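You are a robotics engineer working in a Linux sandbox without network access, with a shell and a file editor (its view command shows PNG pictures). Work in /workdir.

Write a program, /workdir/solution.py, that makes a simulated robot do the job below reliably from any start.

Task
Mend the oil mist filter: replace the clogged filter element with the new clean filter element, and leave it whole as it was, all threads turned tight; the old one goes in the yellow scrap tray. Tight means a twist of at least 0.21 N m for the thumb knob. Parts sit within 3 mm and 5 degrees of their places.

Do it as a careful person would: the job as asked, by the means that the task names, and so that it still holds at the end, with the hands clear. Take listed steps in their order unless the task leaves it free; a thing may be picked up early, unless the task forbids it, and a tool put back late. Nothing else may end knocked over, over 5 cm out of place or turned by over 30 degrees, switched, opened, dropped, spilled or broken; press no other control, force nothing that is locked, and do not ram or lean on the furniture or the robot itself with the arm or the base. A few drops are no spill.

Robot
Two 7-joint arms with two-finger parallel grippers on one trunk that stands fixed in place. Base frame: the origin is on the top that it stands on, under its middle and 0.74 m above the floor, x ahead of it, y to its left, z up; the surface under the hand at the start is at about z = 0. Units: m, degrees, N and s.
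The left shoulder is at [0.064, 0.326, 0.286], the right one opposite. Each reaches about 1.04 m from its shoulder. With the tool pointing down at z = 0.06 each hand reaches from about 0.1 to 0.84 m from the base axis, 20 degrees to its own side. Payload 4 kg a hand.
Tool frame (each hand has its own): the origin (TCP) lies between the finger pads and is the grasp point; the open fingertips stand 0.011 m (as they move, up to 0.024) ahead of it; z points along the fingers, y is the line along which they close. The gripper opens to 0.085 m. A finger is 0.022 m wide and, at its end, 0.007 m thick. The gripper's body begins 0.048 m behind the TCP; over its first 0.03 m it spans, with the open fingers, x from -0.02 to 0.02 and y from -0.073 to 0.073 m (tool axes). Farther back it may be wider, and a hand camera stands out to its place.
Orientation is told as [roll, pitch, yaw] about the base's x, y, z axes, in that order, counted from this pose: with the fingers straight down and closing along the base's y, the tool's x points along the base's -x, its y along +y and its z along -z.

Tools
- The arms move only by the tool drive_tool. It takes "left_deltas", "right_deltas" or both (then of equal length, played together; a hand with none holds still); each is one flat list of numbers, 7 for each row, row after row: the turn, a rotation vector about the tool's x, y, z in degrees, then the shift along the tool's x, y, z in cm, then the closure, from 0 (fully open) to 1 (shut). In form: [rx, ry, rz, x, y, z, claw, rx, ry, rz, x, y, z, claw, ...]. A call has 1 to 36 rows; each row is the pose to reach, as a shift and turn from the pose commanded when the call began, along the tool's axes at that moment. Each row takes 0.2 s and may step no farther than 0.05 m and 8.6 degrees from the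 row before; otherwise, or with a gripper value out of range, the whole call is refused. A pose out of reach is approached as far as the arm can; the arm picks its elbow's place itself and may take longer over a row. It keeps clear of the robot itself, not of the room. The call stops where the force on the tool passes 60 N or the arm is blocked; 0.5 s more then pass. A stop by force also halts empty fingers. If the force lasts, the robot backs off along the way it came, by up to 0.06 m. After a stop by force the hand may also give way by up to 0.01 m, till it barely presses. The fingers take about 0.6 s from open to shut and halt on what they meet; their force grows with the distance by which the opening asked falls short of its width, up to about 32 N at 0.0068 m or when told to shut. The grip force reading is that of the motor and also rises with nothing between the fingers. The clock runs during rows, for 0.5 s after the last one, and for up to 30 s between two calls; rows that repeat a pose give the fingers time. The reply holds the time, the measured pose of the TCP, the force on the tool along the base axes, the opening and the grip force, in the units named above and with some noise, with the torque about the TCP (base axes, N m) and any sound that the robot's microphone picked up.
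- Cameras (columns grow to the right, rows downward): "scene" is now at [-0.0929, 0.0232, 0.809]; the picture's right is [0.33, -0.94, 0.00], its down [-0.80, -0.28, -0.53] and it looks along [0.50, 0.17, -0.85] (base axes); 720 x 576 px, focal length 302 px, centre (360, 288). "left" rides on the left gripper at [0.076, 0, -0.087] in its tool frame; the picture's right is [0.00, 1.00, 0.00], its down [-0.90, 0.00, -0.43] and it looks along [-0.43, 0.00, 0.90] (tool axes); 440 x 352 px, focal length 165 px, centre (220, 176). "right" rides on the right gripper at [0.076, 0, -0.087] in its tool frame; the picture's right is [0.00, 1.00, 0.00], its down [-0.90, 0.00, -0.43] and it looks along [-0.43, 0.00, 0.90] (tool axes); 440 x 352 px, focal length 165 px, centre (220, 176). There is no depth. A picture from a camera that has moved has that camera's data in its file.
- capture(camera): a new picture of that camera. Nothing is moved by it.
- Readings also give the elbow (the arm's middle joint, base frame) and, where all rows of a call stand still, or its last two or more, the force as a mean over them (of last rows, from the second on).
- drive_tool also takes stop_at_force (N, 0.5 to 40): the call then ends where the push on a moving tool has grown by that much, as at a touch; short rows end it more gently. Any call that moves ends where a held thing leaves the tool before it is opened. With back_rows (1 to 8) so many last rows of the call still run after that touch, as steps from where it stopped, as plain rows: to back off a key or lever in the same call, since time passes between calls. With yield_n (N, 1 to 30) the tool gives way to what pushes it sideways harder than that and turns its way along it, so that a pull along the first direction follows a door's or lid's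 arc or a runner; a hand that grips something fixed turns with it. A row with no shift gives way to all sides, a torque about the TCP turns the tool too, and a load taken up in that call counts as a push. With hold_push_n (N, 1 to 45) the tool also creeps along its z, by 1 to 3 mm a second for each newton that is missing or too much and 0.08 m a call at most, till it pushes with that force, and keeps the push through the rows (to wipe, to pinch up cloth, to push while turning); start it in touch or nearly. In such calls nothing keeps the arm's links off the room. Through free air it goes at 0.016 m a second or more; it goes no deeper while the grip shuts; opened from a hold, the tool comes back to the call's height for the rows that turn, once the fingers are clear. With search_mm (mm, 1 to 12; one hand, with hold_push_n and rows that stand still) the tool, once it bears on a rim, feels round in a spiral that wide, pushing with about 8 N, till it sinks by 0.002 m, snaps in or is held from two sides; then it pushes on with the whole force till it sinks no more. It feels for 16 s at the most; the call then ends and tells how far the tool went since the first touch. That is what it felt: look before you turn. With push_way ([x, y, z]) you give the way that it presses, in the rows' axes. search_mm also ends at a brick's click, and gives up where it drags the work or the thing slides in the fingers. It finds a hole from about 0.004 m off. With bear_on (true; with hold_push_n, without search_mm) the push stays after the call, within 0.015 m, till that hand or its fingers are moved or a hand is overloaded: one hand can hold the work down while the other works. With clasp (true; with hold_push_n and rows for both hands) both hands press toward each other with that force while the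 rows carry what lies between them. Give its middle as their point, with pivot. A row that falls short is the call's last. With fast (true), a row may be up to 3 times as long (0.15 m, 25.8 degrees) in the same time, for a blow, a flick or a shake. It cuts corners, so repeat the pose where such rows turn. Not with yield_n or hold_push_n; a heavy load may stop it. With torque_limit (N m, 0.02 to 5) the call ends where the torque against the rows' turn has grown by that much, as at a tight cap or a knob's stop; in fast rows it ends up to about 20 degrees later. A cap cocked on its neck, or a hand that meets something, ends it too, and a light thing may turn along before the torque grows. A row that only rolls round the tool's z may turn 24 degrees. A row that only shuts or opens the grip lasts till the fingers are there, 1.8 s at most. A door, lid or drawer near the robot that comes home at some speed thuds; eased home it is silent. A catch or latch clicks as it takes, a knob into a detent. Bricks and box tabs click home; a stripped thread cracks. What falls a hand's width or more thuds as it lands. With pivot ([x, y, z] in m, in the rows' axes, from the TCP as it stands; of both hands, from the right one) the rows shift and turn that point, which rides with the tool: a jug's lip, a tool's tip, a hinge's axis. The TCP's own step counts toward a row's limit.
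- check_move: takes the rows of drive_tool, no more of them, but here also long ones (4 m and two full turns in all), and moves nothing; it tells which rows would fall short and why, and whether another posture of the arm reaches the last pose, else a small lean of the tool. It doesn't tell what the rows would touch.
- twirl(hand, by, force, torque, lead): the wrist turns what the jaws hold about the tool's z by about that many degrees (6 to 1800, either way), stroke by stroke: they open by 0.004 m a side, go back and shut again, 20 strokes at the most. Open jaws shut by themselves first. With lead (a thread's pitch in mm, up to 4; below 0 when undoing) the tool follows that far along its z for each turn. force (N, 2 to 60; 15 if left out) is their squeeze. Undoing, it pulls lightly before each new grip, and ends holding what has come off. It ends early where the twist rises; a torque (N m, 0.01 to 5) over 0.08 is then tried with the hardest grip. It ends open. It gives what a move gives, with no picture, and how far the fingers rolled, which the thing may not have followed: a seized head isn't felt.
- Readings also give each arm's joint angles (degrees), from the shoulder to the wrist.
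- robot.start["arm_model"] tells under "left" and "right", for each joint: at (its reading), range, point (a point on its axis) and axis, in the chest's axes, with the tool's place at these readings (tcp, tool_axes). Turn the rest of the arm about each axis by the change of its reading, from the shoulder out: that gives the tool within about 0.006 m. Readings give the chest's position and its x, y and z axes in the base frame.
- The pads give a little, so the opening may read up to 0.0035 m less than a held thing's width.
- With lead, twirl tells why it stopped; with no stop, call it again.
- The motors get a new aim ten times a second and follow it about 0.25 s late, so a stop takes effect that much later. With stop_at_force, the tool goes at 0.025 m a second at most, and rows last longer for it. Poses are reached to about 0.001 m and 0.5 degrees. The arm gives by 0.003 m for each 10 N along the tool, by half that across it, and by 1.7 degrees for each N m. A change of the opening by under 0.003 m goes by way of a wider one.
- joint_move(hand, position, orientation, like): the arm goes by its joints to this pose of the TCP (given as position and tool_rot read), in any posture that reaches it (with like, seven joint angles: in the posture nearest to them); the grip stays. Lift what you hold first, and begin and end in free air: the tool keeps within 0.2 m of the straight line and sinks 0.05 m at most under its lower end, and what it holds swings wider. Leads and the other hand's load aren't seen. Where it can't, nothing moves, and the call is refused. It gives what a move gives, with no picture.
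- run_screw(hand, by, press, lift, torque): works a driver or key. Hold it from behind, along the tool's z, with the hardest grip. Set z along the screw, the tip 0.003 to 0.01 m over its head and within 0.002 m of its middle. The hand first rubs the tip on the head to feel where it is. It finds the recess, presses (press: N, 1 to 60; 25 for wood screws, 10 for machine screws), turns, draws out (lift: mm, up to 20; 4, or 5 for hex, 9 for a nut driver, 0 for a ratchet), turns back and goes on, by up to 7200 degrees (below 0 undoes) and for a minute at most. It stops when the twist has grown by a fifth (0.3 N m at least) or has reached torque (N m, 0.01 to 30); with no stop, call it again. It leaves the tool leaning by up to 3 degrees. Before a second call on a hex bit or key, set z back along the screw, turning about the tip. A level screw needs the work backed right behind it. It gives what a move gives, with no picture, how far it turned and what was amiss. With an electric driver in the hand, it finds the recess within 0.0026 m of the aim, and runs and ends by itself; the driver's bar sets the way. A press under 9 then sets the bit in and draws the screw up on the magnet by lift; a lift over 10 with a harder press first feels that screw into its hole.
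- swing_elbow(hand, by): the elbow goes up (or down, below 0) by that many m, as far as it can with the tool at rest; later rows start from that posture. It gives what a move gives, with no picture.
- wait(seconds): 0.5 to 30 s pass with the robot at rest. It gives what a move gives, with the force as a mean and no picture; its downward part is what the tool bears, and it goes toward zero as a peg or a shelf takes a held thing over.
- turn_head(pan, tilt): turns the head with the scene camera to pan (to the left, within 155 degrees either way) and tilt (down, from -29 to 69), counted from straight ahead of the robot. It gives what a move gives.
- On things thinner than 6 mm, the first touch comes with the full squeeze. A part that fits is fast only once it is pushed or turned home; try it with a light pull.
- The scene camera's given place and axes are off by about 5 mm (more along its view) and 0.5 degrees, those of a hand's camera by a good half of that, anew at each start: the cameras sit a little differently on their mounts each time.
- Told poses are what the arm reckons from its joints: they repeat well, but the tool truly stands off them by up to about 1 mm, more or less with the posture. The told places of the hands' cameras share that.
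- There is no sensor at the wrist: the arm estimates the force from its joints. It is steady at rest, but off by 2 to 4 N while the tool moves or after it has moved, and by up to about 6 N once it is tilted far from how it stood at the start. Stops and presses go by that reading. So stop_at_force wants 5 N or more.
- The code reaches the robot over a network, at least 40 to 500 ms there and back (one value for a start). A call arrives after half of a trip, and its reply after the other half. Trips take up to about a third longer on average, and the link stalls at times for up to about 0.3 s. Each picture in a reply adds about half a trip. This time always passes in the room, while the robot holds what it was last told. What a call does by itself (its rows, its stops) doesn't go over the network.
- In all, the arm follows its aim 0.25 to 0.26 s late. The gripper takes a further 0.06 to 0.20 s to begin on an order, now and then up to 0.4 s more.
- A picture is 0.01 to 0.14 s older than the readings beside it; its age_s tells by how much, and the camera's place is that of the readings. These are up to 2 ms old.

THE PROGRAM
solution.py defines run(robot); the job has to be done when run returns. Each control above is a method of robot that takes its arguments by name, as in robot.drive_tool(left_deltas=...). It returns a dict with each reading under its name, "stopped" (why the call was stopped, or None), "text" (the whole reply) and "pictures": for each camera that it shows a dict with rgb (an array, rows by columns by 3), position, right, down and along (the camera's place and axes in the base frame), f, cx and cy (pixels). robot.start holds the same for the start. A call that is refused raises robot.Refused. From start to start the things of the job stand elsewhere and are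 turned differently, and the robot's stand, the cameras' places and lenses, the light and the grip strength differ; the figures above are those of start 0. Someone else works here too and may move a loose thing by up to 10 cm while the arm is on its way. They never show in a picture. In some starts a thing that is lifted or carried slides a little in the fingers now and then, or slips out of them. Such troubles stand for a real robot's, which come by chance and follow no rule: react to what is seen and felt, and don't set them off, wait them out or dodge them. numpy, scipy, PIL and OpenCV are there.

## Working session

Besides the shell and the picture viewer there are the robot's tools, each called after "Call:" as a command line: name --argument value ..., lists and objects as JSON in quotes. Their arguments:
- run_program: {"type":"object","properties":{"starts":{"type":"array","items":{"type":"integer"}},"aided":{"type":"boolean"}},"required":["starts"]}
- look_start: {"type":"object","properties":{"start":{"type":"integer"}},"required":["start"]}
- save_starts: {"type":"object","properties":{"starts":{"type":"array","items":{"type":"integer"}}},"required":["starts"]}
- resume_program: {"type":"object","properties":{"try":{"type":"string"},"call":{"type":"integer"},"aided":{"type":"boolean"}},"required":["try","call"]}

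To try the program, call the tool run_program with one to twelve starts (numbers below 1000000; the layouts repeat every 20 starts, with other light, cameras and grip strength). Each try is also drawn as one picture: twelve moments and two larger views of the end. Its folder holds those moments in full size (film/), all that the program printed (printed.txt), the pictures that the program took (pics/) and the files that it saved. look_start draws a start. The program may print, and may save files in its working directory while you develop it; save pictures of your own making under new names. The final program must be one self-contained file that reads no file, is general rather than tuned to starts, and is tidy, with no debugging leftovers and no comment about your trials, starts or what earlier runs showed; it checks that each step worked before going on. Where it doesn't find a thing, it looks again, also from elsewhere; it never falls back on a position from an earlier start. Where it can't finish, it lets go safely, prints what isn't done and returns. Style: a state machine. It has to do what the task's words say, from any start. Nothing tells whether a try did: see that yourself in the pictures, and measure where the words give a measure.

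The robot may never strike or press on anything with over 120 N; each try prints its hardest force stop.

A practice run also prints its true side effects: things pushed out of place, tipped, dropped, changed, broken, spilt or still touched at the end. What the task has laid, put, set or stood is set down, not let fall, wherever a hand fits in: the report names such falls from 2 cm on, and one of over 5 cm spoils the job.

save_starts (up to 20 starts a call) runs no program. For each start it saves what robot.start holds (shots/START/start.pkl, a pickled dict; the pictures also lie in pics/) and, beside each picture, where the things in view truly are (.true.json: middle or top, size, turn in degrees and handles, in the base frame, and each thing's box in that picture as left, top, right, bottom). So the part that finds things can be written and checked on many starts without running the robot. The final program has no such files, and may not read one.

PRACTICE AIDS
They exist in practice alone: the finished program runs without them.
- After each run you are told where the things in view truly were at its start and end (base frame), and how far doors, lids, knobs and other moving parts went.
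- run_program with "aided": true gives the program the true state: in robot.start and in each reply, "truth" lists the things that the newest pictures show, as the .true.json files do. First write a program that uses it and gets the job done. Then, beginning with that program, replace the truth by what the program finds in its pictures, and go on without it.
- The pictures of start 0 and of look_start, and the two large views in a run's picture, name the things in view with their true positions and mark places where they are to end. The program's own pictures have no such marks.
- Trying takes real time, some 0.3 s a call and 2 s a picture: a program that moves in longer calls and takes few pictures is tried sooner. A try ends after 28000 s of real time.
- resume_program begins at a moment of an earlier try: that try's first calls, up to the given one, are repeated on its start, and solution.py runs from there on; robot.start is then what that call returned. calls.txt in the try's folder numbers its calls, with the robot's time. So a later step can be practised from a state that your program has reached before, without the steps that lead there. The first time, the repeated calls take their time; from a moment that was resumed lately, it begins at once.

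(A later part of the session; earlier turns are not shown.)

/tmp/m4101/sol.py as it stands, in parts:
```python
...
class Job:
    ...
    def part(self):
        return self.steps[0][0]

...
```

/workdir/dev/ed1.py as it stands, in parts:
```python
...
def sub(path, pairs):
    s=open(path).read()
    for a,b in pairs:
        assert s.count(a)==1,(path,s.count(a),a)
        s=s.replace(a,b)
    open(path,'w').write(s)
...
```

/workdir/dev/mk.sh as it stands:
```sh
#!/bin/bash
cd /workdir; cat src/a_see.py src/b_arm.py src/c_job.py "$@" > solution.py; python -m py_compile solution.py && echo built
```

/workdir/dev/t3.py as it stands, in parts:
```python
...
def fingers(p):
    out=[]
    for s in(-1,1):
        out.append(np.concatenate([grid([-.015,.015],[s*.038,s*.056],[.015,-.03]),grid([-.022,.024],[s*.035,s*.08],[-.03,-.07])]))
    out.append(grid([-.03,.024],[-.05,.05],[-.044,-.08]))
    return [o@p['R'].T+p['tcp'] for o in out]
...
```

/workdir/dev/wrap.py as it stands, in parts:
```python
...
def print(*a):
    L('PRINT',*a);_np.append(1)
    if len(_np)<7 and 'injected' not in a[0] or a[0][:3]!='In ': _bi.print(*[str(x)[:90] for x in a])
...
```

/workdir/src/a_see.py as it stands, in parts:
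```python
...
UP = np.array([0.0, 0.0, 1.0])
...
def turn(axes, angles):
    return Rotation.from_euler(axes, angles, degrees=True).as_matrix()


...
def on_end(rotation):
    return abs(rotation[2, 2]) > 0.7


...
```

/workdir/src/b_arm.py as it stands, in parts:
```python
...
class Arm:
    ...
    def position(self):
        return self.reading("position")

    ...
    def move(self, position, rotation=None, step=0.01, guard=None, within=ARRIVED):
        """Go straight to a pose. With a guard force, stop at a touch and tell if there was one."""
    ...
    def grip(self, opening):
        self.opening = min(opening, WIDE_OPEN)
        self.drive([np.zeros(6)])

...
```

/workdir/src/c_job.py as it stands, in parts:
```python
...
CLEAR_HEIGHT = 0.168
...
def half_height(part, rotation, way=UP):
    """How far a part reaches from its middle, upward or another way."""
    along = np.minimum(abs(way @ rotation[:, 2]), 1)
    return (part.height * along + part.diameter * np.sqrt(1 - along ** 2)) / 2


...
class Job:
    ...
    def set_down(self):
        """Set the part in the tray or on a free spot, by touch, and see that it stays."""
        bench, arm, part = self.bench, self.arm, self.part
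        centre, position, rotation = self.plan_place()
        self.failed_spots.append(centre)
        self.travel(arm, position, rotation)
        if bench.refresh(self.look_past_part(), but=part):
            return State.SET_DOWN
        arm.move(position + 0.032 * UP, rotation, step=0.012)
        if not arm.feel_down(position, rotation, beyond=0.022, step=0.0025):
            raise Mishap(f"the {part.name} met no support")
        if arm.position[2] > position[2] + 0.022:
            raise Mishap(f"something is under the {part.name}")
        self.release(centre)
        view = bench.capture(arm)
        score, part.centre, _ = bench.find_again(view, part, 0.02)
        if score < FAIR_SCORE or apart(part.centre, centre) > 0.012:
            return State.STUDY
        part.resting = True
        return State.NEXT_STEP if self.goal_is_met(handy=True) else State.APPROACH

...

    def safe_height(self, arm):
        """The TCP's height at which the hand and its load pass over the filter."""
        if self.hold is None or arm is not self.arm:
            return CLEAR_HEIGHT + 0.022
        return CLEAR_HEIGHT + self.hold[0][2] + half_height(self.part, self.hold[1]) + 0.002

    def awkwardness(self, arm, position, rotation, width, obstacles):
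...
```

```bash
cd /workdir && cat src/b_arm.py
```

```text
# -------------------------------------------------------------------------------------- arms

UPPER_ARM, FOREARM, HAND = 0.4208, 0.3143, 0.3095
WIDE_OPEN = 0.085
CAMERA = np.array([0.076, 0.0, -0.087])
TURN_STEP = 7.0
TOUCH = 5.0
ARRIVED = 0.0025


class Mishap(Exception):
    """A move did not go as meant; the job can go on after a new look."""


class Stuck(Exception):
    """The job cannot be finished."""


def facing(heading):
    """The tool's rotation with the fingers down and the camera on this side."""
    return turn("z", heading) @ FINGERS_DOWN


def in_steps(whole, count):
    return np.linspace(0, whole, int(np.ceil(count)) + 1)[1:]


def finger_reach(opening):
    """How far the fingertips stand ahead of the TCP at this opening."""
    return 0.011 + 0.93 * (np.sqrt(0.05715 ** 2 - (opening / 2 - 0.0049) ** 2) - 0.043)


def hand_boxes(narrow, wide):
    """Half of a hand that works between two openings, as x, y, z ranges in the tool's axes."""
    tips, inner, outer = finger_reach(narrow), narrow / 2, wide / 2
    return np.array([
        [(-0.011, 0.011), (inner, outer + 0.008), (tips - 0.016, tips)],
        [(-0.012, 0.012), (inner, outer + 0.018), (tips - 0.040, tips - 0.016)],
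        [(-0.020, 0.020), (inner, outer + 0.032), (-0.048, tips - 0.040)],
        [(-0.020, 0.020), (0.0, 0.073), (-0.078, -0.048)],
        [(-0.045, 0.045), (0.0, 0.050), (-0.350, -0.078)],
        [(0.045, 0.100), (0.0, 0.035), (-0.190, -0.075)],
    ])


def gaps(boxes, position, rotation, obstacles):
    """The distance from each box of the hand to the nearest obstacle point."""
    near = obstacles[apart(obstacles, position - 0.1 * rotation[:, 2]) < 0.2]
    local = (near - position) @ rotation
    local[:, 1] = abs(local[:, 1])
    outside = np.maximum(np.maximum(boxes[:, None, :, 0] - local, local - boxes[:, None, :, 1]), 0)
    return np.linalg.norm(outside, axis=2).min(axis=1, initial=1.0)


def open_hand_room(position, rotation, obstacles):
    return gaps(hand_boxes(WIDE_OPEN, WIDE_OPEN), position, rotation, obstacles).min()


def above(points, z):
    return points[points[:, 2] > z]


class Link:
    """The robot, with its newest readings."""

    def __init__(self, robot):
        self.robot, self.readings = robot, dict(robot.start)

    def call(self, control, **arguments):
        try:
            reply = getattr(self.robot, control)(**arguments)
        except self.robot.Refused as refusal:
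            raise Mishap(f"{control} was refused: {refusal}") from refusal
        self.readings.update(reply)
        return reply


class Arm:
    """One arm with its gripper and camera."""

    def __init__(self, link, side, rest_azimuth):
        self.link, self.side = link, side
        self.mirror = 1 if side == "right" else -1
        foot = link.readings["arm_model"][side]["point"][0]
        self.shoulder = at_height(foot, 0) + link.readings["chest position"]
        self.rest = self.station(rest_azimuth, 0.32, 0.25), facing(rest_azimuth)
        self.mount, self.calibrated = np.zeros(6), False
        self.opening = WIDE_OPEN

    def reading(self, name):
        return np.array(self.link.readings[f"{self.side}_{name}"], float)

    @property
    def position(self):
        return self.reading("position")

    @property
    def rotation(self):
        return turn("xyz", self.reading("tool_rot")) @ turn("z", 180) @ FINGERS_DOWN

    def azimuth(self, point):
        return bearing(point - self.shoulder)

    def station(self, azimuth, radius, z):
        return at_height(self.shoulder + turn("z", azimuth) @ [radius, 0, 0], z)

    def polar(self, position, rotation):
        """A pose as azimuth, radius and height about the shoulder, then twist and lean."""
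        azimuth, radius = self.azimuth(position), apart(position, self.shoulder)
        local = turn("z", -azimuth) @ rotation
        lean = tipped(-local[:, 2])
        twist = bearing(lean.T @ local[:, 0])
        return np.array([azimuth, radius, position[2], twist, *to_rotvec(lean)])

    def from_polar(self, azimuth, radius, z, twist, *lean):
        rotation = turn("z", azimuth) @ from_rotvec(lean) @ facing(twist)
        return self.station(azimuth, radius, z), rotation

    def twist(self, position, rotation):
        """How far the hand's camera side is turned from pointing away from the shoulder."""
        return self.polar(position, rotation)[3]

    def posture(self, position, rotation):
        """The joint angles for a pose with the elbow up, or None if it is out of reach."""
        wrist = position - HAND * rotation[:, 2] - self.shoulder
        stretch = np.linalg.norm(wrist)
        if not 0.25 < stretch < 0.728:
            return None
        at_elbow = (UPPER_ARM ** 2 + FOREARM ** 2 - stretch ** 2) / (2 * UPPER_ARM * FOREARM)
        at_shoulder = (UPPER_ARM ** 2 + stretch ** 2 - FOREARM ** 2) / (2 * UPPER_ARM * stretch)
        bend = 180 - np.degrees(np.arccos(at_elbow))
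        pitch = np.degrees(np.arccos(wrist[2] / stretch) - np.arccos(at_shoulder))
        hand = turn("yz", [pitch + bend, bearing(wrist)]).T @ rotation @ turn("z", 180)
        swivel, flex = bearing(hand[:, 2]), np.degrees(np.arccos(np.clip(hand[2, 2], -1, 1)))
        roll = bearing(turn("yz", [flex, swivel]).T @ hand[:, 0])
        if flex > 114 or max(abs(swivel), abs(roll), abs(bearing(wrist))) > 165:
            return None
        angles = np.array([bearing(wrist), pitch, 0, bend, -swivel, flex, -roll])
        angles[::2] *= self.mirror
        return angles

    def column(self):
        socket = grid([-0.051], span(-0.03, 0.03), span(0.01, 0.08))
        body = lathe((0, 0.1), (0.16, 0.1), (0.26, 0.13), (0.34, 0.12))
        return np.concatenate([body, socket]) + at_height(self.shoulder, 0)

    def resting_room(self):
        """Points round the room that the arm takes up while it rests."""
        hand, elbow = self.rest[0], self.shoulder + UPPER_ARM * UP
        return [tube(self.shoulder, elbow, 0.14), tube(elbow, hand + HAND * UP, 0.14),
                tube(hand - 0.04 * UP, hand + HAND * UP, 0.2)]

    def links(self):
        elbow, wrist = self.reading("elbow"), self.position - HAND * self.rotation[:, 2]
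        return [tube(self.shoulder, elbow, 0.12), tube(elbow, wrist, 0.11)]

    def hand(self):
        """The corners of the hand's boxes, with a margin, from the fingertips back."""
        width = float(self.reading("grip_width"))
        return [(grid(*box) * [1, side, 1]) @ self.rotation.T + self.position
                for box in hand_boxes(width, width) + [-0.003, 0.003] for side in (1, -1)]

    def drive(self, steps, **options):
        """Play rows of turn and shift in the tool's axes; gives why it stopped, if it did."""
        closure = np.clip(1 - self.opening / WIDE_OPEN, 0, 1)
        rows = np.concatenate([[*step[:3], *100 * step[3:], closure] for step in steps])
        reply = self.link.call("drive_tool", **{f"{self.side}_deltas": rows.tolist()}, **options)
        if "left the tool" in (reply["stopped"] or ""):
            raise Mishap("a part left the fingers")
        return reply["stopped"]

    def step_to(self, position, rotation):
        shift = (position - self.position) @ self.rotation
        return np.r_[to_rotvec(self.rotation.T @ rotation), shift]

    def move(self, position, rotation=None, step=0.01, guard=None, within=ARRIVED):
        """Go straight to a pose. With a guard force, stop at a touch and tell if there was one."""
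        rotation = self.rotation if rotation is None else rotation
        options = {} if guard is None else {"stop_at_force": guard}
        for _ in range(2):
            whole = self.step_to(position, rotation)
            count = max(np.linalg.norm(whole[:3]) / TURN_STEP, np.linalg.norm(whole[3:]) / step)
            stopped = self.drive(in_steps(whole, np.clip(count, 1, 36)), **options)
            if stopped and guard is not None:
                return True
            if stopped:
                raise Mishap(f"the {self.side} arm was stopped: {stopped}")
            if np.linalg.norm(position - self.position) < within:
                return False
        raise Mishap(f"the {self.side} arm fell short of its aim")

    def feel_down(self, position, rotation, beyond, step):
        """Sink to a touch that is due in this pose; an early one may be noise, so it is retried."""
        for _ in range(4):
            before = self.position[2]
            touched = self.move(position - beyond * UP, rotation, step=step, guard=TOUCH)
            if not position[2] + 0.002 < self.position[2] < before - 0.001:
                break
        return touched

    def route(self, position, rotation, radius):
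        """Close poses that lead there on an arc round the shoulder, no wider than this radius."""
        ends = [self.polar(self.position, self.rotation), self.polar(position, rotation)]
        stops = np.repeat(ends, 2, axis=0)
        stops[1:3, 1] = np.minimum(stops[1:3, 1], radius)
        poses = []
        for here, there in zip(stops, stops[1:]):
            change = there - here
            length = np.linalg.norm([np.radians(change[0]) * max(here[1], there[1]), *change[1:3]])
            angle = np.linalg.norm([abs(change[0]) + abs(change[3]), *change[4:]])
            count = max(length / 0.03, angle / TURN_STEP)
            poses += [self.from_polar(*here + step) for step in in_steps(change, count)]
        return poses

    def follow(self, poses):
        """Go through close poses, a few at a time, keeping the elbow up; tells if it got there."""
        self.raise_elbow()
        for first in range(0, len(poses), 12):
            stretch = poses[first:first + 12]
            stopped = self.drive([self.step_to(*pose) for pose in stretch])
            if stopped:
                raise Mishap(f"the {self.side} arm was stopped: {stopped}")
            self.raise_elbow()
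            if np.linalg.norm(stretch[-1][0] - self.position) > 0.015:
                return False
        if poses and np.linalg.norm(poses[-1][0] - self.position) > ARRIVED:
            self.move(*poses[-1])
        return True

    def raise_elbow(self, swivel=35):
        if abs(self.reading("joint angles")[2]) > swivel:
            self.link.call("swing_elbow", hand=self.side, by=0.3)

    def roll(self, angle, advance=0.0, **options):
        """Roll about the tool's z, going so far along it; more slowly with the fingers shut."""
        count = max(2, abs(angle) / (20 if self.opening else 12))
        return self.drive(in_steps(np.r_[angle * UP, advance * UP], count), **options)

    def twirl(self, torque, pitch):
        """Screw down what is between the fingers; gives the twist that ended it, else zero."""
        reason = self.link.call("twirl", hand=self.side, by=720, force=20, torque=torque,
                                lead=1000 * pitch)["stopped"] or ""
        if "rose to the torque" in reason:
            return torque
        slipped = re.search(r"at about ([\d.]+) N m", reason)
        return float(slipped[1]) if slipped else 0.0

    def grip(self, opening):
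        self.opening = min(opening, WIDE_OPEN)
        self.drive([np.zeros(6)])

    def swing(self, position, rotation):
        """Go to a pose by the joints, ending with the elbow up."""
        posture = self.posture(position, rotation)
        if posture is None:
            raise Mishap(f"a pose is out of the {self.side} arm's reach")
        told = rotation @ FINGERS_DOWN @ turn("z", 180)
        yaw = bearing(told[:, 0])
        unturned = turn("z", -yaw) @ told
        roll, pitch = bearing(unturned[1, 1:] * [1, -1]), bearing(unturned[::2, 0] * [1, -1])
        reply = self.link.call("joint_move", hand=self.side, position=position.tolist(),
                               orientation=[float(roll), float(pitch), float(yaw)],
                               like=posture.tolist())
        if reply["stopped"]:
            raise Mishap(f"the {self.side} arm was stopped: {reply['stopped']}")
```

```bash
cd /workdir && cat src/c_job.py | sed -n 860,1100p
```

```text
        for arm in self.arms:
            obstacles = self.bench.obstacles(arm, self.part)
            short_of_tray = self.goal is Goal.TRAY and not self.bench.tray_spots(arm)
            detour = 3 * (arm is not self.worker) + 9 * short_of_tray
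            options += [(self.awkwardness(arm, *grasp, obstacles) + cost + detour, arm, *grasp)
                        for *grasp, cost in self.grasps(arm)]
        for cost, arm, position, rotation, width in sorted(options, key=lambda option: option[0]):
            if np.isfinite(cost) and self.has_way(arm, position, rotation):
                return arm, position, rotation, width
        return None

    def carrying_pose(self, centre, heading):
        """The tool's pose that has the held part's middle at centre, its axis upright or level."""
        offset, attitude = self.hold
        axis = FINGERS_DOWN @ attitude[:, 2]
        upward = axis * np.sign(axis[2]) if on_end(attitude) else UP - axis[2] * axis
        rotation = turn("z", heading) @ tipped(upward).T @ FINGERS_DOWN
        position = centre - rotation @ offset
        foot = centre[2] - half_height(self.part, rotation @ attitude)
        tips = position[2] + finger_reach(self.width) * rotation[2, 2] - 0.011 * abs(rotation[2, 0])
        return position + max(foot + 0.0005 - tips, 0) * UP, rotation

    def plan_place(self):
        """Where the held part is to rest, and the tool's pose for it."""
        bench, arm, part = self.bench, self.arm, self.part
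        obstacles = bench.obstacles(arm, part)
        spots = [spot for spot in bench.free_spots(part, self.worker)
                 if 0.2 < apart(spot, arm.shoulder) < 0.68]
        if self.goal is Goal.TRAY:
            spots = bench.tray_spots(arm) + spots
        for failed in self.failed_spots:
            spots = [spot for spot in spots if apart(spot, failed) > (0.015 if spot[2] else 0.05)]
        for spot in spots[:300]:
            centre = spot + (part.height if on_end(self.hold[1]) else part.diameter) / 2 * UP
            poses = [self.carrying_pose(centre, arm.azimuth(spot) + twist)
                     for twist in range(-120, 121, 20)]
            costs = [self.awkwardness(arm, *pose, self.width, obstacles) for pose in poses]
            if np.isfinite(min(costs)) and self.has_way(arm, *poses[np.argmin(costs)]):
                return centre, *poses[np.argmin(costs)]
        raise Stuck(f"there is no room for the {part.name}")

    def viewpoints(self, centre):
        """An arm and up to three of its poses that look at this place from different sides."""
        def behind_filter(pose):
            sight = np.linspace(centre, (centre + pose[0] + pose[1] @ CAMERA) / 2, 8)
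            distances = apart(sight, self.bench.stand.centre)
            return distances[0] > 0.035 > distances.min()

        plans = []
        for arm in sorted(self.arms, key=lambda each: each is not self.worker):
            azimuth, radius = arm.azimuth(centre), np.clip(apart(centre, arm.shoulder), 0.24, 0.66)
            middle = arm.station(azimuth, radius, self.safe_height(arm))
            obstacles = self.bench.obstacles(arm, self.part)
            places = [middle + turn("z", azimuth) @ [*shift, 0] for shift in VIEW_SHIFTS]
            poses = sorted(((place, facing(azimuth)) for place in places), key=behind_filter)
            poses = [pose for pose in poses if self.can_visit(arm, *pose, obstacles)]
            merit = min(len(poses), 3) - 20 * round(apart(middle, centre), 3) if poses else -np.inf
            plans.append((merit, arm, poses[2::-1]))
        return max(plans, key=lambda plan: plan[0])[1:]

    def can_visit(self, arm, position, rotation, obstacles):
        return (arm.posture(position, rotation) is not None
                and open_hand_room(position, rotation, obstacles) > 0.015
                and self.has_way(arm, position, rotation))

    def ways(self, arm, position, rotation):
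        """Routes to high over a pose, the widest first, each with the hand's room along it."""
        end = at_height(position, max(position[2], self.safe_height(arm)))
        obstacles = above(self.bench.obstacles(arm, self.part), CLEAR_HEIGHT)
        for radius in (1, 0.5, 0.42, 0.34, 0.27):
            poses = arm.route(end, rotation, radius)
            yield poses, np.array([open_hand_room(*pose, obstacles) for pose in poses])

    def has_way(self, arm, position, rotation):
        return any(np.all(room > 0.002) for _, room in self.ways(arm, position, rotation))

    # ------------------------------------------------------------------------------ moving

    def rise(self, arm, guard=None):
        top = at_height(arm.position, self.safe_height(arm))
        if arm.position[2] < top[2] - 0.003 and arm.move(top, step=0.03, guard=guard, within=0.02):
            raise Mishap("the hand is held down")

    def send_to_rest(self, arm):
        if apart(arm.position, arm.rest[0]) > 0.02:
            self.pass_over(arm, *arm.rest)

    def clear_hands(self):
        for arm in self.arms:
            self.send_to_rest(arm)

    def travel(self, arm, position, rotation):
        """Put the other arm to rest, and bring this one high over a pose."""
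        for other in self.arms:
            if other is not arm:
                self.send_to_rest(other)
        self.arm = arm
        self.pass_over(arm, position, rotation)
        if self.hold is not None:
            self.check_grip()

    def pass_over(self, arm, position, rotation):
        """Go round the shoulder to high over a pose, with the hand drawn in as the way needs."""
        def tightness(way):
            return round((ramp(way[1], 0.03, 0) ** 2 + 5 * (way[1] < 0.002)).sum(), 1)

        self.rise(arm)
        if self.hold is None or arm is not self.arm:
            arm.opening = WIDE_OPEN
        for widest in (0, 2, 4):
            poses, _ = min(list(self.ways(arm, position, rotation))[widest:], key=tightness)
            if arm.follow(poses):
                return
        raise Mishap(f"the {arm.side} arm found no way")

    def part_hands(self):
        """Draw the idle hand back from a handover and bring it to rest."""
        idle, = (arm for arm in self.arms if arm is not self.arm)
        idle.move(idle.position - 0.05 * idle.rotation[:, 2])
        self.send_to_rest(idle)

    def lookouts(self):
        """Views of the table: from the head, from the hands at rest, then from other places."""
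        self.clear_hands()
        self.link.call("turn_head", pan=10, tilt=64)
        yield self.bench.capture()
        yield from map(self.bench.capture, self.arms)
        for arm in self.arms:
            for azimuth, radius in LOOKOUTS[arm.side]:
                pose = arm.station(azimuth, radius, 0.22), facing(azimuth)
                if self.can_visit(arm, *pose, self.bench.obstacles(arm, self.part)):
                    self.travel(arm, *pose)
                    yield self.bench.capture(arm)

    # ---------------------------------------------------------------------------- handling

    def unstack(self):
        self.part.handled, self.part.resting = True, False
        if self.part in self.bench.stack:
            self.bench.stack.remove(self.part)

    def grips_part(self, arm):
        return abs(arm.reading("grip_width") - self.width + 0.001) < 0.0045

    def check_grip(self):
        if not self.grips_part(self.arm):
            raise Mishap(f"the {self.part.name} is not in the fingers")

    def close_on_part(self, position, rotation):
        arm = self.arm
        arm.opening = min(self.width + GRIP_SLACK, WIDE_OPEN)
        depth = min(2 * half_height(self.part, self.part.rotation), 0.036)
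        arm.move(position + (depth + 0.006) * UP, rotation)
        touched = arm.move(position, rotation, step=0.004, guard=8)
        if touched and arm.position[2] > position[2] + 0.003:
            raise Mishap(f"the fingers met something over the {self.part.name}")
        arm.grip(0)
        self.check_grip()

    def release(self, centre):
        arm, part = self.arm, self.part
        axis = arm.rotation @ self.hold[1][:, 2]
        self.bench.note(part, centre, tipped(UP if on_end(self.hold[1]) else at_height(axis, 0)))
        self.hold, self.failed_spots = None, []
        arm.grip(self.width + GRIP_SLACK)
        arm.move(arm.position + 0.05 * UP, step=0.015)
        arm.grip(WIDE_OPEN)

    def follows_pull(self):
        """Whether the gripped knob comes along when the hand draws back a little."""
        before = self.arm.position[2]
        self.arm.roll(0, -0.005)
        if self.arm.position[2] > before + 0.002:
            return True
        self.arm.roll(0, 0.005)
        return False

    def look_past_part(self):
        arm, (offset, attitude) = self.arm, self.hold
        self.bench.note(self.part, arm.position + arm.rotation @ offset, arm.rotation @ attitude)
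        return self.bench.capture(arm)

    def measure_hold(self, view):
        """See how the part sits in the fingers by now; tells whether that is well enough."""
        arm, part = self.arm, self.part
        views = self.bench.masked([view], part, perched=True)
        slid = part.centre + np.outer(span(-0.016, 0.016, 0.002), arm.rotation[:, 2])
        _, centre, _ = search(views, part, slid, [part.rotation], 0.002)
        score, centre, _ = refine(views, part, centre, part.rotation, rise=0.005)
        slide = (centre - part.centre) @ arm.rotation * [1, 0, 1]
        slide *= (abs(slide) > 0.003) & (score > FAIR_SCORE)
        self.hold = self.hold[0] + slide, self.hold[1]
        return not slide.any() if part is self.knob else abs(slide[0]) < 0.005

    def lower_here(self):
        arm = self.arm
        arm.move(at_height(arm.position, finger_reach(0)), step=0.004, guard=TOUCH)
        self.release(arm.position + arm.rotation @ self.hold[0])


def run(robot):
    Job(robot).run()
```

```bash
cd /workdir && ls; ls -d */*321* 2>/dev/null; ls -dt tries/* runs/* 2>/dev/null | head -12
```

```text
__pycache__
dev
old
pics
runs
shots
solution.py
src
start0
v
runs/037_start321
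runs/038_start321
runs/039_start321
runs/040_start321
runs/041_start321
runs/042_start321
runs/043_start321
runs/043_start321
runs/042_start321
runs/041_start321
runs/040_start321
runs/039_start321
runs/038_start321
runs/037_start330
runs/037_start315
runs/037_start314
runs/037_start317
runs/037_start321
runs/037_start334
```

```bash
cd /workdir && cat runs/037_start321/printed.txt; sed -n 1,3p runs/037_start321/calls.txt | cut -c1-250; sed -n 40,100p runs/037_start321/calls.txt | cut -c1-220
```

```text
In turn_up: the hands touched
In set_down: the left arm fell short of its aim
In set_down: a part left the fingers
The filter is whole and tight, with the clean element; the old one is in the tray.
1 1.8 s drive_tool
2 9.4 s joint_move
3 10.6 s drive_tool
40 83.6 s drive_tool
41 86.7 s drive_tool
42 89.8 s drive_tool
43 91.4 s drive_tool
44 94.5 s drive_tool
45 97.5 s drive_tool
46 99.9 s drive_tool
47 101.2 s drive_tool
48 102.4 s drive_tool
49 106.4 s drive_tool
50 108.5 s wait
51 110.4 s drive_tool
52 113.5 s drive_tool
53 115.1 s drive_tool
54 118.2 s drive_tool
55 119.5 s swing_elbow
56 121.8 s drive_tool
57 122.9 s swing_elbow
58 123.0 s capture
59 126.2 s drive_tool
60 127.0 s drive_tool
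61 129.1 s wait
62 135.0 s drive_tool
63 135.8 s drive_tool
64 139.0 s drive_tool
65 142.1 s drive_tool
66 142.9 s drive_tool
67 144.1 s turn_head
68 144.2 s capture
69 145.3 s drive_tool
70 147.4 s wait
71 148.7 s drive_tool
72 149.8 s turn_head
73 149.9 s capture
74 151.7 s drive_tool
75 151.8 s capture
76 154.6 s drive_tool
77 154.7 s capture
78 157.1 s drive_tool
79 157.3 s capture
80 161.5 s drive_tool
81 161.7 s capture
82 166.1 s drive_tool
83 166.2 s capture
84 167.6 s drive_tool
85 170.5 s drive_tool
86 172.2 s drive_tool
87 174.6 s drive_tool
88 177.8 s drive_tool
89 180.8 s drive_tool
90 181.6 s drive_tool
91 181.8 s capture
92 184.9 s drive_tool
93 188.5 s drive_tool
94 189.8 s drive_tool
95 191.3 s drive_tool
96 192.5 s drive_tool
97 192.7 s capture
98 194.2 s drive_tool
99 197.3 s drive_tool
100 200.5 s drive_tool
```

```bash
cd /workdir && for d in 038 039 040 041 042 043; do echo "== $d"; cut -c1-260 runs/${d}_start321/printed.txt | head -22; done; ls dev
```

```text
== 038
None
left [0.3917, 0.3424, 0.0327] [-0.1, 0.0, 163.0] [0.0, 0.5, 0.5] 0.0408 [-10.0, 33.6, -10.4, 127.7, 17.2, 20.0, 2.1]
right [0.3675, -0.2418, 0.2504] [-0.1, 0.1, -163.9] [-1.9, 0.3, 0.0] 0.0852 [26.8, 5.2, 12.2, 112.3, -1.4, 62.4, 2.1]
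["left joints allow a turn about the tool's z of: [230.0, -260.0]"]
[0.376, 0.347, 0.02] [-0.005, 0.046] 90 -106.0
== 039
None
left [0.3496, 0.074, 0.2763] [0.2, -0.1, -89.7] [-0.3, 0.5, -1.0] 0.0408 [22.3, 14.1, -23.9, 97.5, 6.1, 69.4, -138.0]
right [0.3496, 0.0346, 0.2659] [-90.3, -0.1, 180.0] [0.9, 1.7, 0.2] 0.0788 [12.0, 45.9, 1.9, 135.6, -100.7, 91.9, 91.1]
["right joints allow a turn about the tool's z of: [270.0, -80.0]"]
[0.35, 0.058, 0.264] [0.239, 0.29] 90 0.0
== 040
None
left [0.3962, 0.0552, 0.053] [0.8, -0.1, 141.4] [-1.0, 0.4, -1.5] 0.0408 [34.3, 37.6, -6.2, 107.7, 5.2, 35.1, -4.9]
right [0.3677, -0.2331, 0.248] [-0.8, 0.7, -163.5] [-0.8, 0.2, -0.2] 0.0852 [26.3, 5.4, 10.8, 112.6, -2.1, 61.5, 1.9]
["left joints allow a turn about the tool's z of: [230.0, -230.0]"]
[0.384, 0.065, 0.041] [0.015, 0.067] 90 -129.0
== 041
time: 106.2 | left_position: [0.3496, 0.074, 0.2763] | left_tool_rot: [0.2, -0.1, -89.7] | left_ft_force: [-0.3, 0.5, -1.0] | left_wrist_torque: [0.03, 0.06, -0.01] | left_grip_width: 0.0408 | left_gripper_force: 42.3 | left_joint angles: [22.3, 14.1, -23.9, 9
106.2 left [0.3496, 0.074, 0.2763] [0.2, -0.1, -89.7] [-0.3, 0.5, -1.0] [0.155, 0.2979, 0.6949]
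106.2 right [0.3496, 0.0346, 0.2659] [-90.3, -0.1, 180.0] [0.9, 1.7, 0.2] [0.3567, -0.2723, 0.5791]
107.3 left [0.3496, 0.074, 0.2763] [0.2, -0.1, -89.7] [-0.3, 0.4, -0.9] [0.155, 0.2979, 0.6949]
107.3 right [0.3495, 0.0344, 0.2659] [-90.3, -0.1, 180.0] [1.5, 2.4, 0.2] [0.3567, -0.2723, 0.5791]
108.5 left [0.3496, 0.074, 0.2763] [0.2, -0.1, -89.7] [-0.3, 0.3, -1.0] [0.155, 0.2979, 0.6949]
108.5 right [0.3495, 0.0344, 0.2659] [-90.3, -0.1, 180.0] [1.9, 2.5, 0.0] [0.3567, -0.2723, 0.5791]
== 042
time: 123.5 | left_position: [0.4007, 0.0555, 0.2014] | left_tool_rot: [1.1, 0.5, 141.9] | left_ft_force: [-0.4, -0.3, -0.6] | left_wrist_torque: [-0.05, 0.01, -0.04] | left_grip_width: 0.0408 | left_gripper_force: 42.2 | left_joint angles: [31.3, 23.6, -9.2, 
123.5 left [0.4007, 0.0555, 0.2014] [1.1, 0.5, 141.9] [-0.4, -0.3, -0.6] [0.206, 0.2469, 0.6719]
123.5 right [0.3677, -0.2331, 0.2479] [-0.8, 0.6, -163.5] [-0.8, 0.6, 0.3] [0.0987, -0.3173, 0.7051]
124.7 left [0.4007, 0.0555, 0.2014] [1.1, 0.5, 141.9] [-0.6, -0.3, -0.5] [0.2059, 0.2479, 0.6719]
124.7 right [0.3677, -0.2331, 0.248] [-0.8, 0.7, -163.5] [-1.1, 0.9, 0.1] [0.0987, -0.3173, 0.7051]
125.8 left [0.4007, 0.0554, 0.2014] [1.1, 0.5, 141.9] [-0.5, -0.3, -0.5] [0.2059, 0.2479, 0.6719]
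125.8 right [0.3677, -0.2331, 0.248] [-0.8, 0.7, -163.5] [-1.2, 0.7, 0.4] [0.0987, -0.3173, 0.7051]
== 043
time: 126.8 | left_position: [0.4006, 0.0521, 0.0633] | left_tool_rot: [0.8, 0.7, 141.4] | left_ft_force: [-0.9, -1.0, -1.1] | left_wrist_torque: [0.16, -0.08, 0.04] | left_grip_width: 0.0408 | left_gripper_force: 42.2 | left_joint angles: [34.2, 36.5, -6.3, 1
126.8 left [0.4006, 0.0521, 0.0633] [0.8, 0.7, 141.4] [-0.9, -1.0, -1.1] [0.27, 0.1939, 0.6239]
126.8 right [0.3677, -0.2331, 0.248] [-0.8, 0.7, -163.5] [-1.5, 0.0, -0.3] [0.0987, -0.3173, 0.7051]
127.9 left [0.4006, 0.0522, 0.0637] [0.7, 0.7, 141.4] [-1.0, -0.8, -1.4] [0.2699, 0.1941, 0.625]
127.9 right [0.3677, -0.2331, 0.248] [-0.8, 0.7, -163.5] [-1.1, 0.1, -0.1] [0.0987, -0.3173, 0.7051]
129.1 left [0.4006, 0.0522, 0.0636] [0.8, 0.7, 141.4] [-1.0, -0.7, -1.4] [0.2699, 0.194, 0.6241]
129.1 right [0.3677, -0.2331, 0.248] [-0.8, 0.7, -163.5] [-1.4, 0.4, -0.1] [0.0987, -0.3173, 0.7051]
base.py
e1.py
e2.py
e3.py
e4.py
e5.py
e6.py
e7.py
ed1.py
f.sh
faults.py
lg.sh
m1.py
mk.sh
mock.py
mont.py
near.py
ov.py
p1.py
pic.py
plan016.py
probe.py
probe2.py
probe3.py
probe4.py
rec.py
see0.py
stats.py
t1.py
t10.py
t11.py
t12.py
t13.py
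t14.py
t15.py
t16.py
t17.py
t18.py
t19.py
t2.py
t20.py
t21.py
t22.py
t23.py
t24.py
t25.py
t26.py
t27.py
t28.py
t29.py
t3.py
t30.py
t31.py
t32.py
t33.py
t4.py
t5.py
t6.py
t7.py
t8.py
t9.py
wrap.py
```

```bash
cd /workdir && ls runs/037_start321 runs/037_start321/film; ls runs/037_start321/pics | head -80
```

```text
runs/037_start321:
calls.txt
film
film.png
pics
printed.txt
solution.py

runs/037_start321/film:
00_0s.png
01_41s.png
02_65s.png
03_106s.png
04_144s.png
05_205s.png
06_259s.png
07_370s.png
08_509s.png
09_631s.png
10_738s.png
11_828s.png
000_left.json
000_left.png
000_right.json
000_right.png
000_scene.json
000_scene.png
008_scene.json
008_scene.png
012_right.json
012_right.png
015_right.json
015_right.png
018_right.json
018_right.png
020_right.json
020_right.png
030_scene.json
030_scene.png
032_scene.json
032_scene.png
036_left.json
036_left.png
038_left.json
038_left.png
041_left.json
041_left.png
043_left.json
043_left.png
046_left.json
046_left.png
075_left.json
075_left.png
088_scene.json
088_scene.png
093_scene.json
093_scene.png
095_left.json
095_left.png
097_left.json
097_left.png
099_left.json
099_left.png
102_left.json
102_left.png
104_left.json
104_left.png
114_left.json
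114_left.png
121_left.json
121_left.png
129_right.json
129_right.png
183_right.json
183_right.png
190_right.json
190_right.png
193_right.json
193_right.png
202_right.json
202_right.png
208_right.json
208_right.png
213_right.json
213_right.png
219_right.json
219_right.png
226_right.json
226_right.png
229_right.json
229_right.png
237_right.json
237_right.png
243_right.json
243_right.png
247_right.json
247_right.png
254_right.json
254_right.png
260_right.json
260_right.png
```

```bash
cd /workdir && python - <<'E'
from PIL import Image
d='runs/037_start321/'
a=Image.open(d+'film/03_106s.png').convert('RGB'); print(a.size)
b=Image.open(d+'pics/075_left.png').convert('RGB').resize((880,704),Image.LANCZOS)
s=704/a.size[1]
a=a.resize((int(a.size[0]*s),704),Image.LANCZOS)
m=Image.new('RGB',(a.size[0]+880,704)); m.paste(a,(0,0)); m.paste(b,(a.size[0],0)); m.save('v/h321.png')
E
cat runs/037_start321/pics/075_left.json
```

```text
(640, 400)
{"position": [0.4616, 0.0163, 0.2894], "right": [-0.6135, -0.7898, 0.0007], "down": [-0.7117, 0.5532, 0.4329], "along": [-0.3423, 0.2651, -0.9014], "f": 165.3, "cx": 220.0, "cy": 176.0, "age_s": 0.033}
```

View /workdir/v/h321.png

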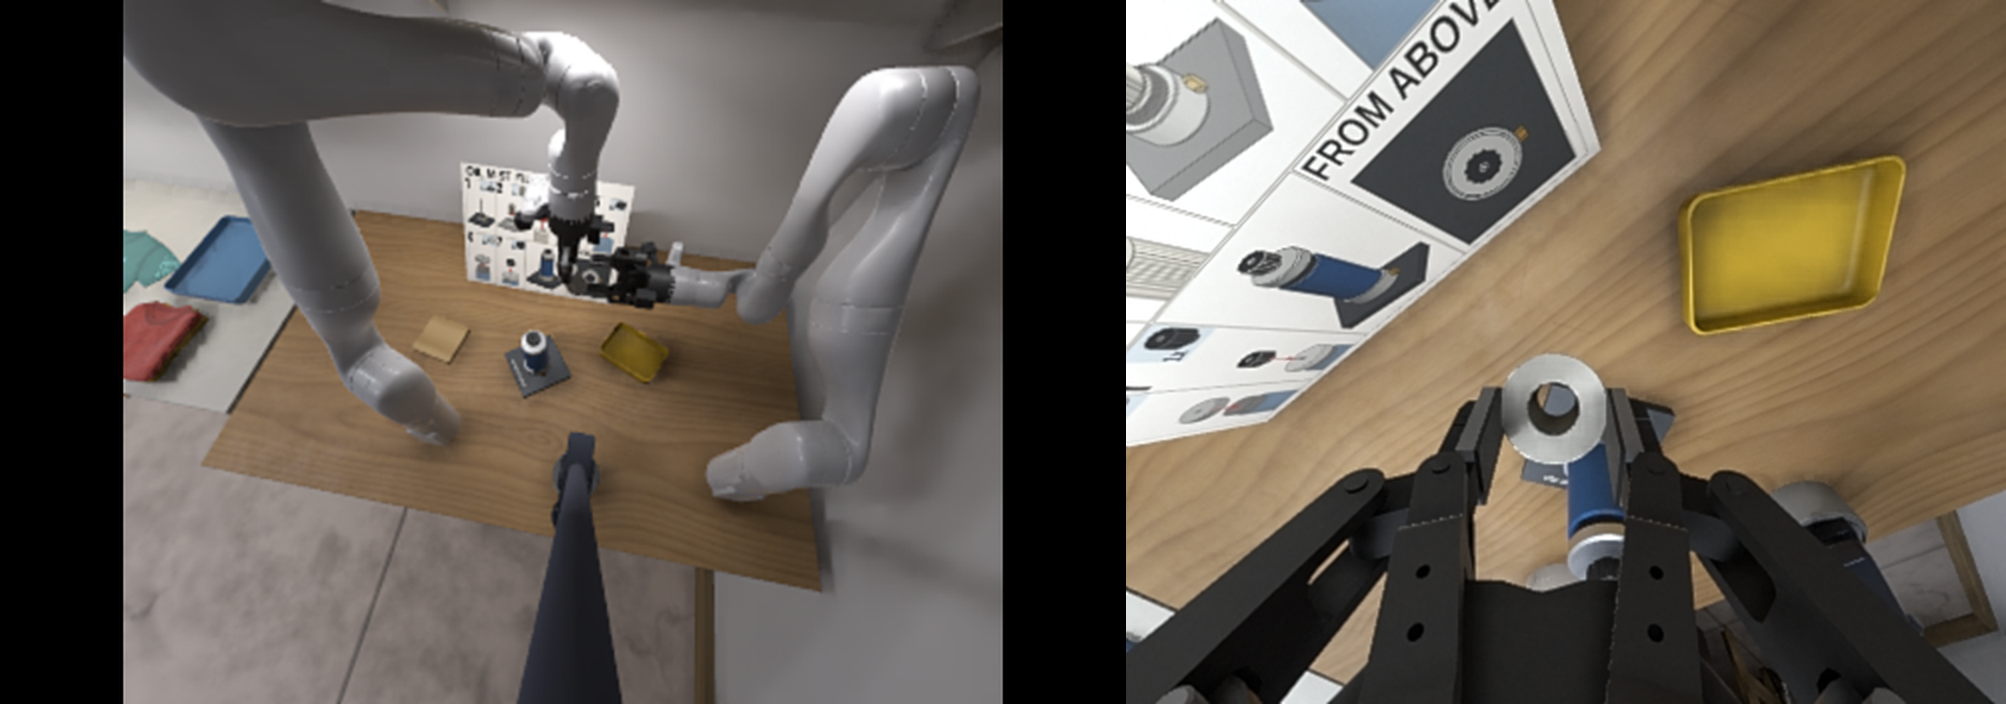

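```bash
cd /workdir && cat dev/faults.py; echo ------; cat dev/wrap.py; echo ------; cat dev/ed1.py; grep -n "def on_end" -A3 src/a_see.py; grep -n "def make_parts" -A22 src/a_see.py
```

```text
_ST={0: {'filter stand': [0.258, 0.086], 'yellow scrap tray': [0.361, -0.146], 'spares board': [0.309, 0.406]}, 1: {'filter stand': [0.246, 0.137], 'yellow scrap tray': [0.322, -0.096], 'spares board': [0.277, 0.402]}, 2: {'filter stand': [0.194, 0.116], 'yellow scrap tray': [0.342, -0.137], 'spares board': [0.339, 0.399]}, 3: {'filter stand': [0.239, 0.078], 'yellow scrap tray': [0.205, -0.149], 'spares board': [0.231, 0.453]}, 4: {'filter stand': [0.306, 0.116], 'yellow scrap tray': [0.361, -0.086], 'spares board': [0.302, 0.478]}, 5: {'filter stand': [0.219, 0.067], 'yellow scrap tray': [0.294, -0.164], 'spares board': [0.305, 0.364]}, 6: {'filter stand': [0.343, 0.25], 'yellow scrap tray': [0.372, -0.064], 'spares board': [0.308, 0.56]}, 7: {'filter stand': [0.238, 0.161], 'yellow scrap tray': [0.289, -0.177], 'spares board': [0.301, 0.357]}, 8: {'filter stand': [0.236, 0.19], 'yellow scrap tray': [0.322, -0.154], 'spares board': [0.296, 0.383]}, 9: {'filter stand': [0.206, 0.034], 'yellow scrap tray': [0.213, -0.165], 'spares board': [0.274, 0.393]}, 10: {'filter stand': [0.227, 0.23], 'yellow scrap tray': [0.309, -0.14], 'spares board': [0.325, 0.45]}, 11: {'filter stand': [0.274, 0.145], 'yellow scrap tray': [0.339, -0.158], 'spares board': [0.302, 0.413]}, 12: {'filter stand': [0.212, 0.084], 'yellow scrap tray': [0.278, -0.143], 'spares board': [0.248, 0.362]}, 13: {'filter stand': [0.371, 0.191], 'yellow scrap tray': [0.343, -0.156], 'spares board': [0.335, 0.42]}, 14: {'filter stand': [0.221, 0.312], 'yellow scrap tray': [0.272, -0.025], 'spares board': [0.275, 0.535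]}, 15: {'filter stand': [0.333, 0.059], 'yellow scrap tray': [0.368, -0.19], 'spares board': [0.318, 0.381]}, 16: {'filter stand': [0.244, 0.15], 'yellow scrap tray': [0.348, -0.09], 'spares board': [0.331, 0.512]}, 17: {'filter stand': [0.227, 0.169], 'yellow scrap tray': [0.254, -0.082], 'spares board': [0.27, 0.507]}, 18: {'filter stand': [0.36, 0.225], 'yellow scrap tray': [0.309, -0.087], 'spares board': [0.365, 0.429]}, 19: {'filter stand': [0.246, 0.08], 'yellow scrap tray': [0.292, -0.176], 'spares board': [0.251, 0.406]}}

MAXCALLS=1100;MAXTIME=3600
PLANS={};PROBE=[]
def setup(j,p):
    t=p.start['truth'];t={x['name']:x for x in (t.get('things',t) if isinstance(t,dict) else t)}
    n=min(_ST,key=lambda k:sum(np.linalg.norm(np.subtract(v,t[q]['centre'][:2])) for q,v in _ST[k].items() if q in t))
    plan=list(PLANS.get(n,[]));L('PLAN',n,plan)
    lift=j.lift
    def lifted():
        nxt=lift()
        for f in plan:
            kind,name,goal=f[:3]
            if name in j.part.name and j.goal.name==goal and nxt is not State.TURN_UP:
                plan.remove(f);L('FAULT',f)
                if kind=='flip':
                    j.part.strayed=True;return State.TURN_UP
                where,off,z,tilt=f[3:];a=j.arm
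                c={'stand':j.bench.stand.centre,'tray':j.bench.tray.centre}.get(where)
                if c is None: c=j.bench.free_spots(j.part,j.worker)[0]
                c=c+turn('z',a.azimuth(c))@[*off,0];R=facing(a.azimuth(c))
                j.travel(a,c,R);R=R@turn('y',tilt);j.pass_over(a,c,R)
                try: a.move(at_height(c,z)-R@j.hold[0],R)
                except Mishap: pass
                a.grip(WIDE_OPEN);a.move(at_height(a.position,.22));a.move(a.position,facing(a.azimuth(c)));a.grip(0)
                raise Mishap('injected drop')
        return nxt
    j.lift=lifted
    fin=j.finish
    def probe():
        a=j.arm=j.worker;j.part=j.knob;j.width=j.knob.diameter
        def ky(): p.capture(camera=a.side);return p.T['thumb knob']['yaw']
        j.travel(a,*j.over_rod(0));tw=(ky()-a.reading('tool_rot')[2])%45-22.5
        j.close_on_part(*j.over_rod(j.grasp_height(j.knob),tw));o=[];k0=ky()
        for k in range(3):
            y0=a.reading('tool_rot')[2];a.roll(2.0);o.append((round(float((y0-a.reading('tool_rot')[2]+180)%360-180),1),float(a.reading('wrist_torque')[2]),int((k0-ky()+180)%360-180)))
        w=a.reading('gripper_force');a.grip(.05);_bi.print('probe',o,w)
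        return fin()
    if n in PROBE: j.finish=probe
------


# ---- dev wrapper
import pickle as _pk, time as _tm, traceback as _tb, builtins as _bi
_T0=_tm.time();_log=open('log.txt','w');_rec=open('rec.pkl','wb')
np.set_printoptions(precision=4,suppress=True,linewidth=250)
def L(*a): _bi.print(*a,file=_log,flush=True)
_np=[]
def print(*a):
    L('PRINT',*a);_np.append(1)
    if len(_np)<7 and 'injected' not in a[0] or a[0][:3]!='In ': _bi.print(*[str(x)[:90] for x in a])
class _Proxy:
    def __init__(s,robot):
        s.r=robot;s.start=robot.start;s.Refused=robot.Refused;s.n=0;s.job=None;s.T={};s.hook=None
        _pk.dump({k:v for k,v in robot.start.items() if k!='pictures'},_rec)
    def __getattr__(s,name):
        def f(**k):
            if s.hook: s.hook(name,k)
            s.n+=1
            if s.n>MAXCALLS or _tm.time()-_T0>MAXTIME: raise SystemExit('watchdog')
            try: r=getattr(s.r,name)(**k)
            except s.Refused as e:
                _pk.dump((name,k,str(e)),_rec);raise
            _pk.dump((name,k,r),_rec);_rec.flush()
            side=k.get('hand') or ('left' if 'left_deltas' in k else 'right' if 'right_deltas' in k else s.job.arm.side)
            if name=='capture':
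                t=r.get('truth') or [];T={x['name']:x for x in (t.get('things',t) if isinstance(t,dict) else t)};s.T.update(T)
                x=T.get(s.job.part.name) if s.job.steps else None;st=T.get('filter stand')
                L(s.n,'  capture',k['camera'],*( ['true',x['centre'],x['foot_top_z'],'tilt',x['tilt'],'yaw',x['yaw']] if x else []),*(['stand',st['centre'][:2],st['yaw']] if st else []))
            else:
                a={q:(np.round(v[-7:],2).tolist(),len(v)//7) if 'deltas' in q else np.round(v,3).tolist() if isinstance(v,list) else v for q,v in k.items() if q!='hand'}
                extra=[l for l in r['text'].split('\n') if l and not l.startswith(('left_','right_','stopped','time','chest','head'))]
                L(s.n,'  ',side[0].upper(),name[:5],*[v if 'deltas' in q else f'{q}={v}' for q,v in a.items()],'-> t',round(r['time']),r[side+'_position'],r[side+'_tool_rot'],'F',r[side+'_ft_force'],'Tz',r[side+'_wrist_torque'][2],'w',r[side+'_grip_width'],'j3',round(r[side+'_joint angles'][2]),r['stopped'] or '',extra or '')
            return r
        return f
def run(robot):
    p=_Proxy(robot);j=p.job=Job(p);tr=[]
    for st in State:
        if st is not State.DONE:
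            def w(f=getattr(j,st.name.lower()),st=st):
                tr.append(st.name.lower())
                L('==',st.name,*([j.part.name,j.goal.name,j.part.centre,j.part.rotation[:,2]] if j.steps else []),'stand',j.bench.stand.centre,'hold',None if j.hold is None else j.hold[0],'rt',round(_tm.time()-_T0))
                p.state=st
                return f()
            setattr(j,st.name.lower(),w)
    setup(j,p)
    try: j.run()
    except (Exception,SystemExit): L(_tb.format_exc());_bi.print(_tb.format_exc()[-500:])
    s=' '.join(tr).replace('approach grasp lift','agl').replace(' next_step',' |').replace('agl set_down |','S').replace('agl mount check_seat |','M')
    L('TRACE',p.n,s);_bi.print(p.n,'calls',round(_tm.time()-_T0),'s:',s[:500])
MAXCALLS=520;MAXTIME=1800
def setup(j,p): pass
------
import re
def sub(path, pairs):
    s=open(path).read()
    for a,b in pairs:
        assert s.count(a)==1,(path,s.count(a),a)
        s=s.replace(a,b)
    open(path,'w').write(s)
def meth(path,name,text,indent='    '):
    """replace a whole function or method"""
    s=open(path).read()
    m=re.search(rf'^{indent}def {name}\(.*?\n(?=\n*(?:{indent}[^ \n]|[^ \n])|\Z)',s,re.S|re.M)
    assert m,name
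    open(path,'w').write(s[:m.start()]+text.lstrip('\n')+s[m.end():])
A,B,C='/workdir/src/a_see.py','/workdir/src/b_arm.py','/workdir/src/c_job.py'
68:def on_end(rotation):
69-    return abs(rotation[2, 2]) > 0.7
70-
71-
144:def make_parts():
145-    """The clean element, then the filter's parts from the bottom up."""
146-    return (
147-        Part("clean filter element", "pale", (0.046, 0.042), (0.102, 0.042)),
148-        CloggedElement("clogged filter element", "brown", (0.046, 0.042), (0.102, 0.042)),
149-        Part("seal disc", "red", (0.102, 0.043), (0.1065, 0.044), (0.111, 0.043)),
150-        Part("filter housing", "blue", (0.040, 0.058), (0.114, 0.058), (0.116, 0.054),
151-             ledge=(0.023, 0.0285)),
152-        Part("charcoal disc", "dark", (0.116, 0.049), (0.131, 0.050), (0.132, 0.049)),
153-        Part("vent hood", "light", (0.126, 0.044), (0.135, 0.058), (0.137, 0.0545),
154-             ledge=(0.021, 0.0285)),
155-        Part("thumb knob", "dark", (0.137, 0.018), (0.1437, 0.031), (0.156, 0.031),
156-             ledge=(0.0055, 0.0125)),
157-    )
158-
159-
160-def make_furniture():
161-    """The plate of the filter's stand, the scrap tray and the leaflet."""
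162-    plate = grid(span(-0.065, 0.065), span(-0.065, 0.065), [0, PLATE_TOP])
163-    rim = np.concatenate([grid(span(-0.068, 0.068), [-0.055, 0.055], [0.003, 0.03]),
164-                          grid([-0.075, 0.075], span(-0.048, 0.048), [0.003, 0.03])])
165-    sheet = grid([-0.096, -0.092], span(-0.212, 0.212, 0.015), span(0, 0.265, 0.015))
166-    sheet[:, 0] += 0.58 * sheet[:, 2]
```

```bash
cd /workdir && python - <<'E'
import sys; sys.path.insert(0,'dev')
from ed1 import *
sub(C,[
("""        arm.move(position + 0.032 * UP, rotation, step=0.012)
""","""        arm.move(position + (0.032 + self.droop()) * UP, rotation, step=0.012)
"""),
("""        if arm.position[2] > position[2] + 0.022:
""","""        if arm.position[2] > position[2] + 0.022 + self.droop():
"""),
("""    def safe_height(self, arm):
""","""    def droop(self):
        \"\"\"How much lower a part that is held lying may hang, should it swing in the fingers.\"\"\"
        (offset, attitude), radius = self.hold, self.part.diameter / 2
        free_end = self.part.height / 2 + abs(offset @ attitude[:, 2])
        return 0 if on_end(attitude) else np.hypot(free_end, radius) - radius

    def safe_height(self, arm):
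"""),
("""        return CLEAR_HEIGHT + self.hold[0][2] + half_height(self.part, self.hold[1]) + 0.002
""","""        hang = self.hold[0][2] + half_height(self.part, self.hold[1]) + self.droop()
        return CLEAR_HEIGHT + hang + 0.002
"""),
])
E
cat > dev/droop.py <<'E'

_setup0=setup
def setup(j,p):
    _setup0(j,p)
    j.steps=j.steps[:1]
    g=j.grasp;done=[]
    key=int(abs(p.start['pictures']['scene']['rgb'].astype(float).mean())*1000)%3
    def grasp():
        nxt=g()
        if not done and not on_end(j.hold[1]):
            done.append(1);a=j.arm;P,R=a.position,a.rotation
            ang,up=[(44,0.0),(44,0.006),(25,0.003)][key];_bi.print('inject',ang,up)
            R2=R@turn('y',-ang);P2=P+0.011*R[:,2]-0.011*R2[:,2]-up*R2[:,2]
            a.grip(0.06);a.move(P2,R2);a.grip(0);a.move(P2+0.08*UP);a.move(P+0.1*UP,R)
        return nxt
    j.grasp=grasp
E
echo "PROBE=[]" > /tmp/plan.py; dev/mk.sh dev/wrap.py dev/faults.py /tmp/plan.py dev/droop.py
```

```text
built
```

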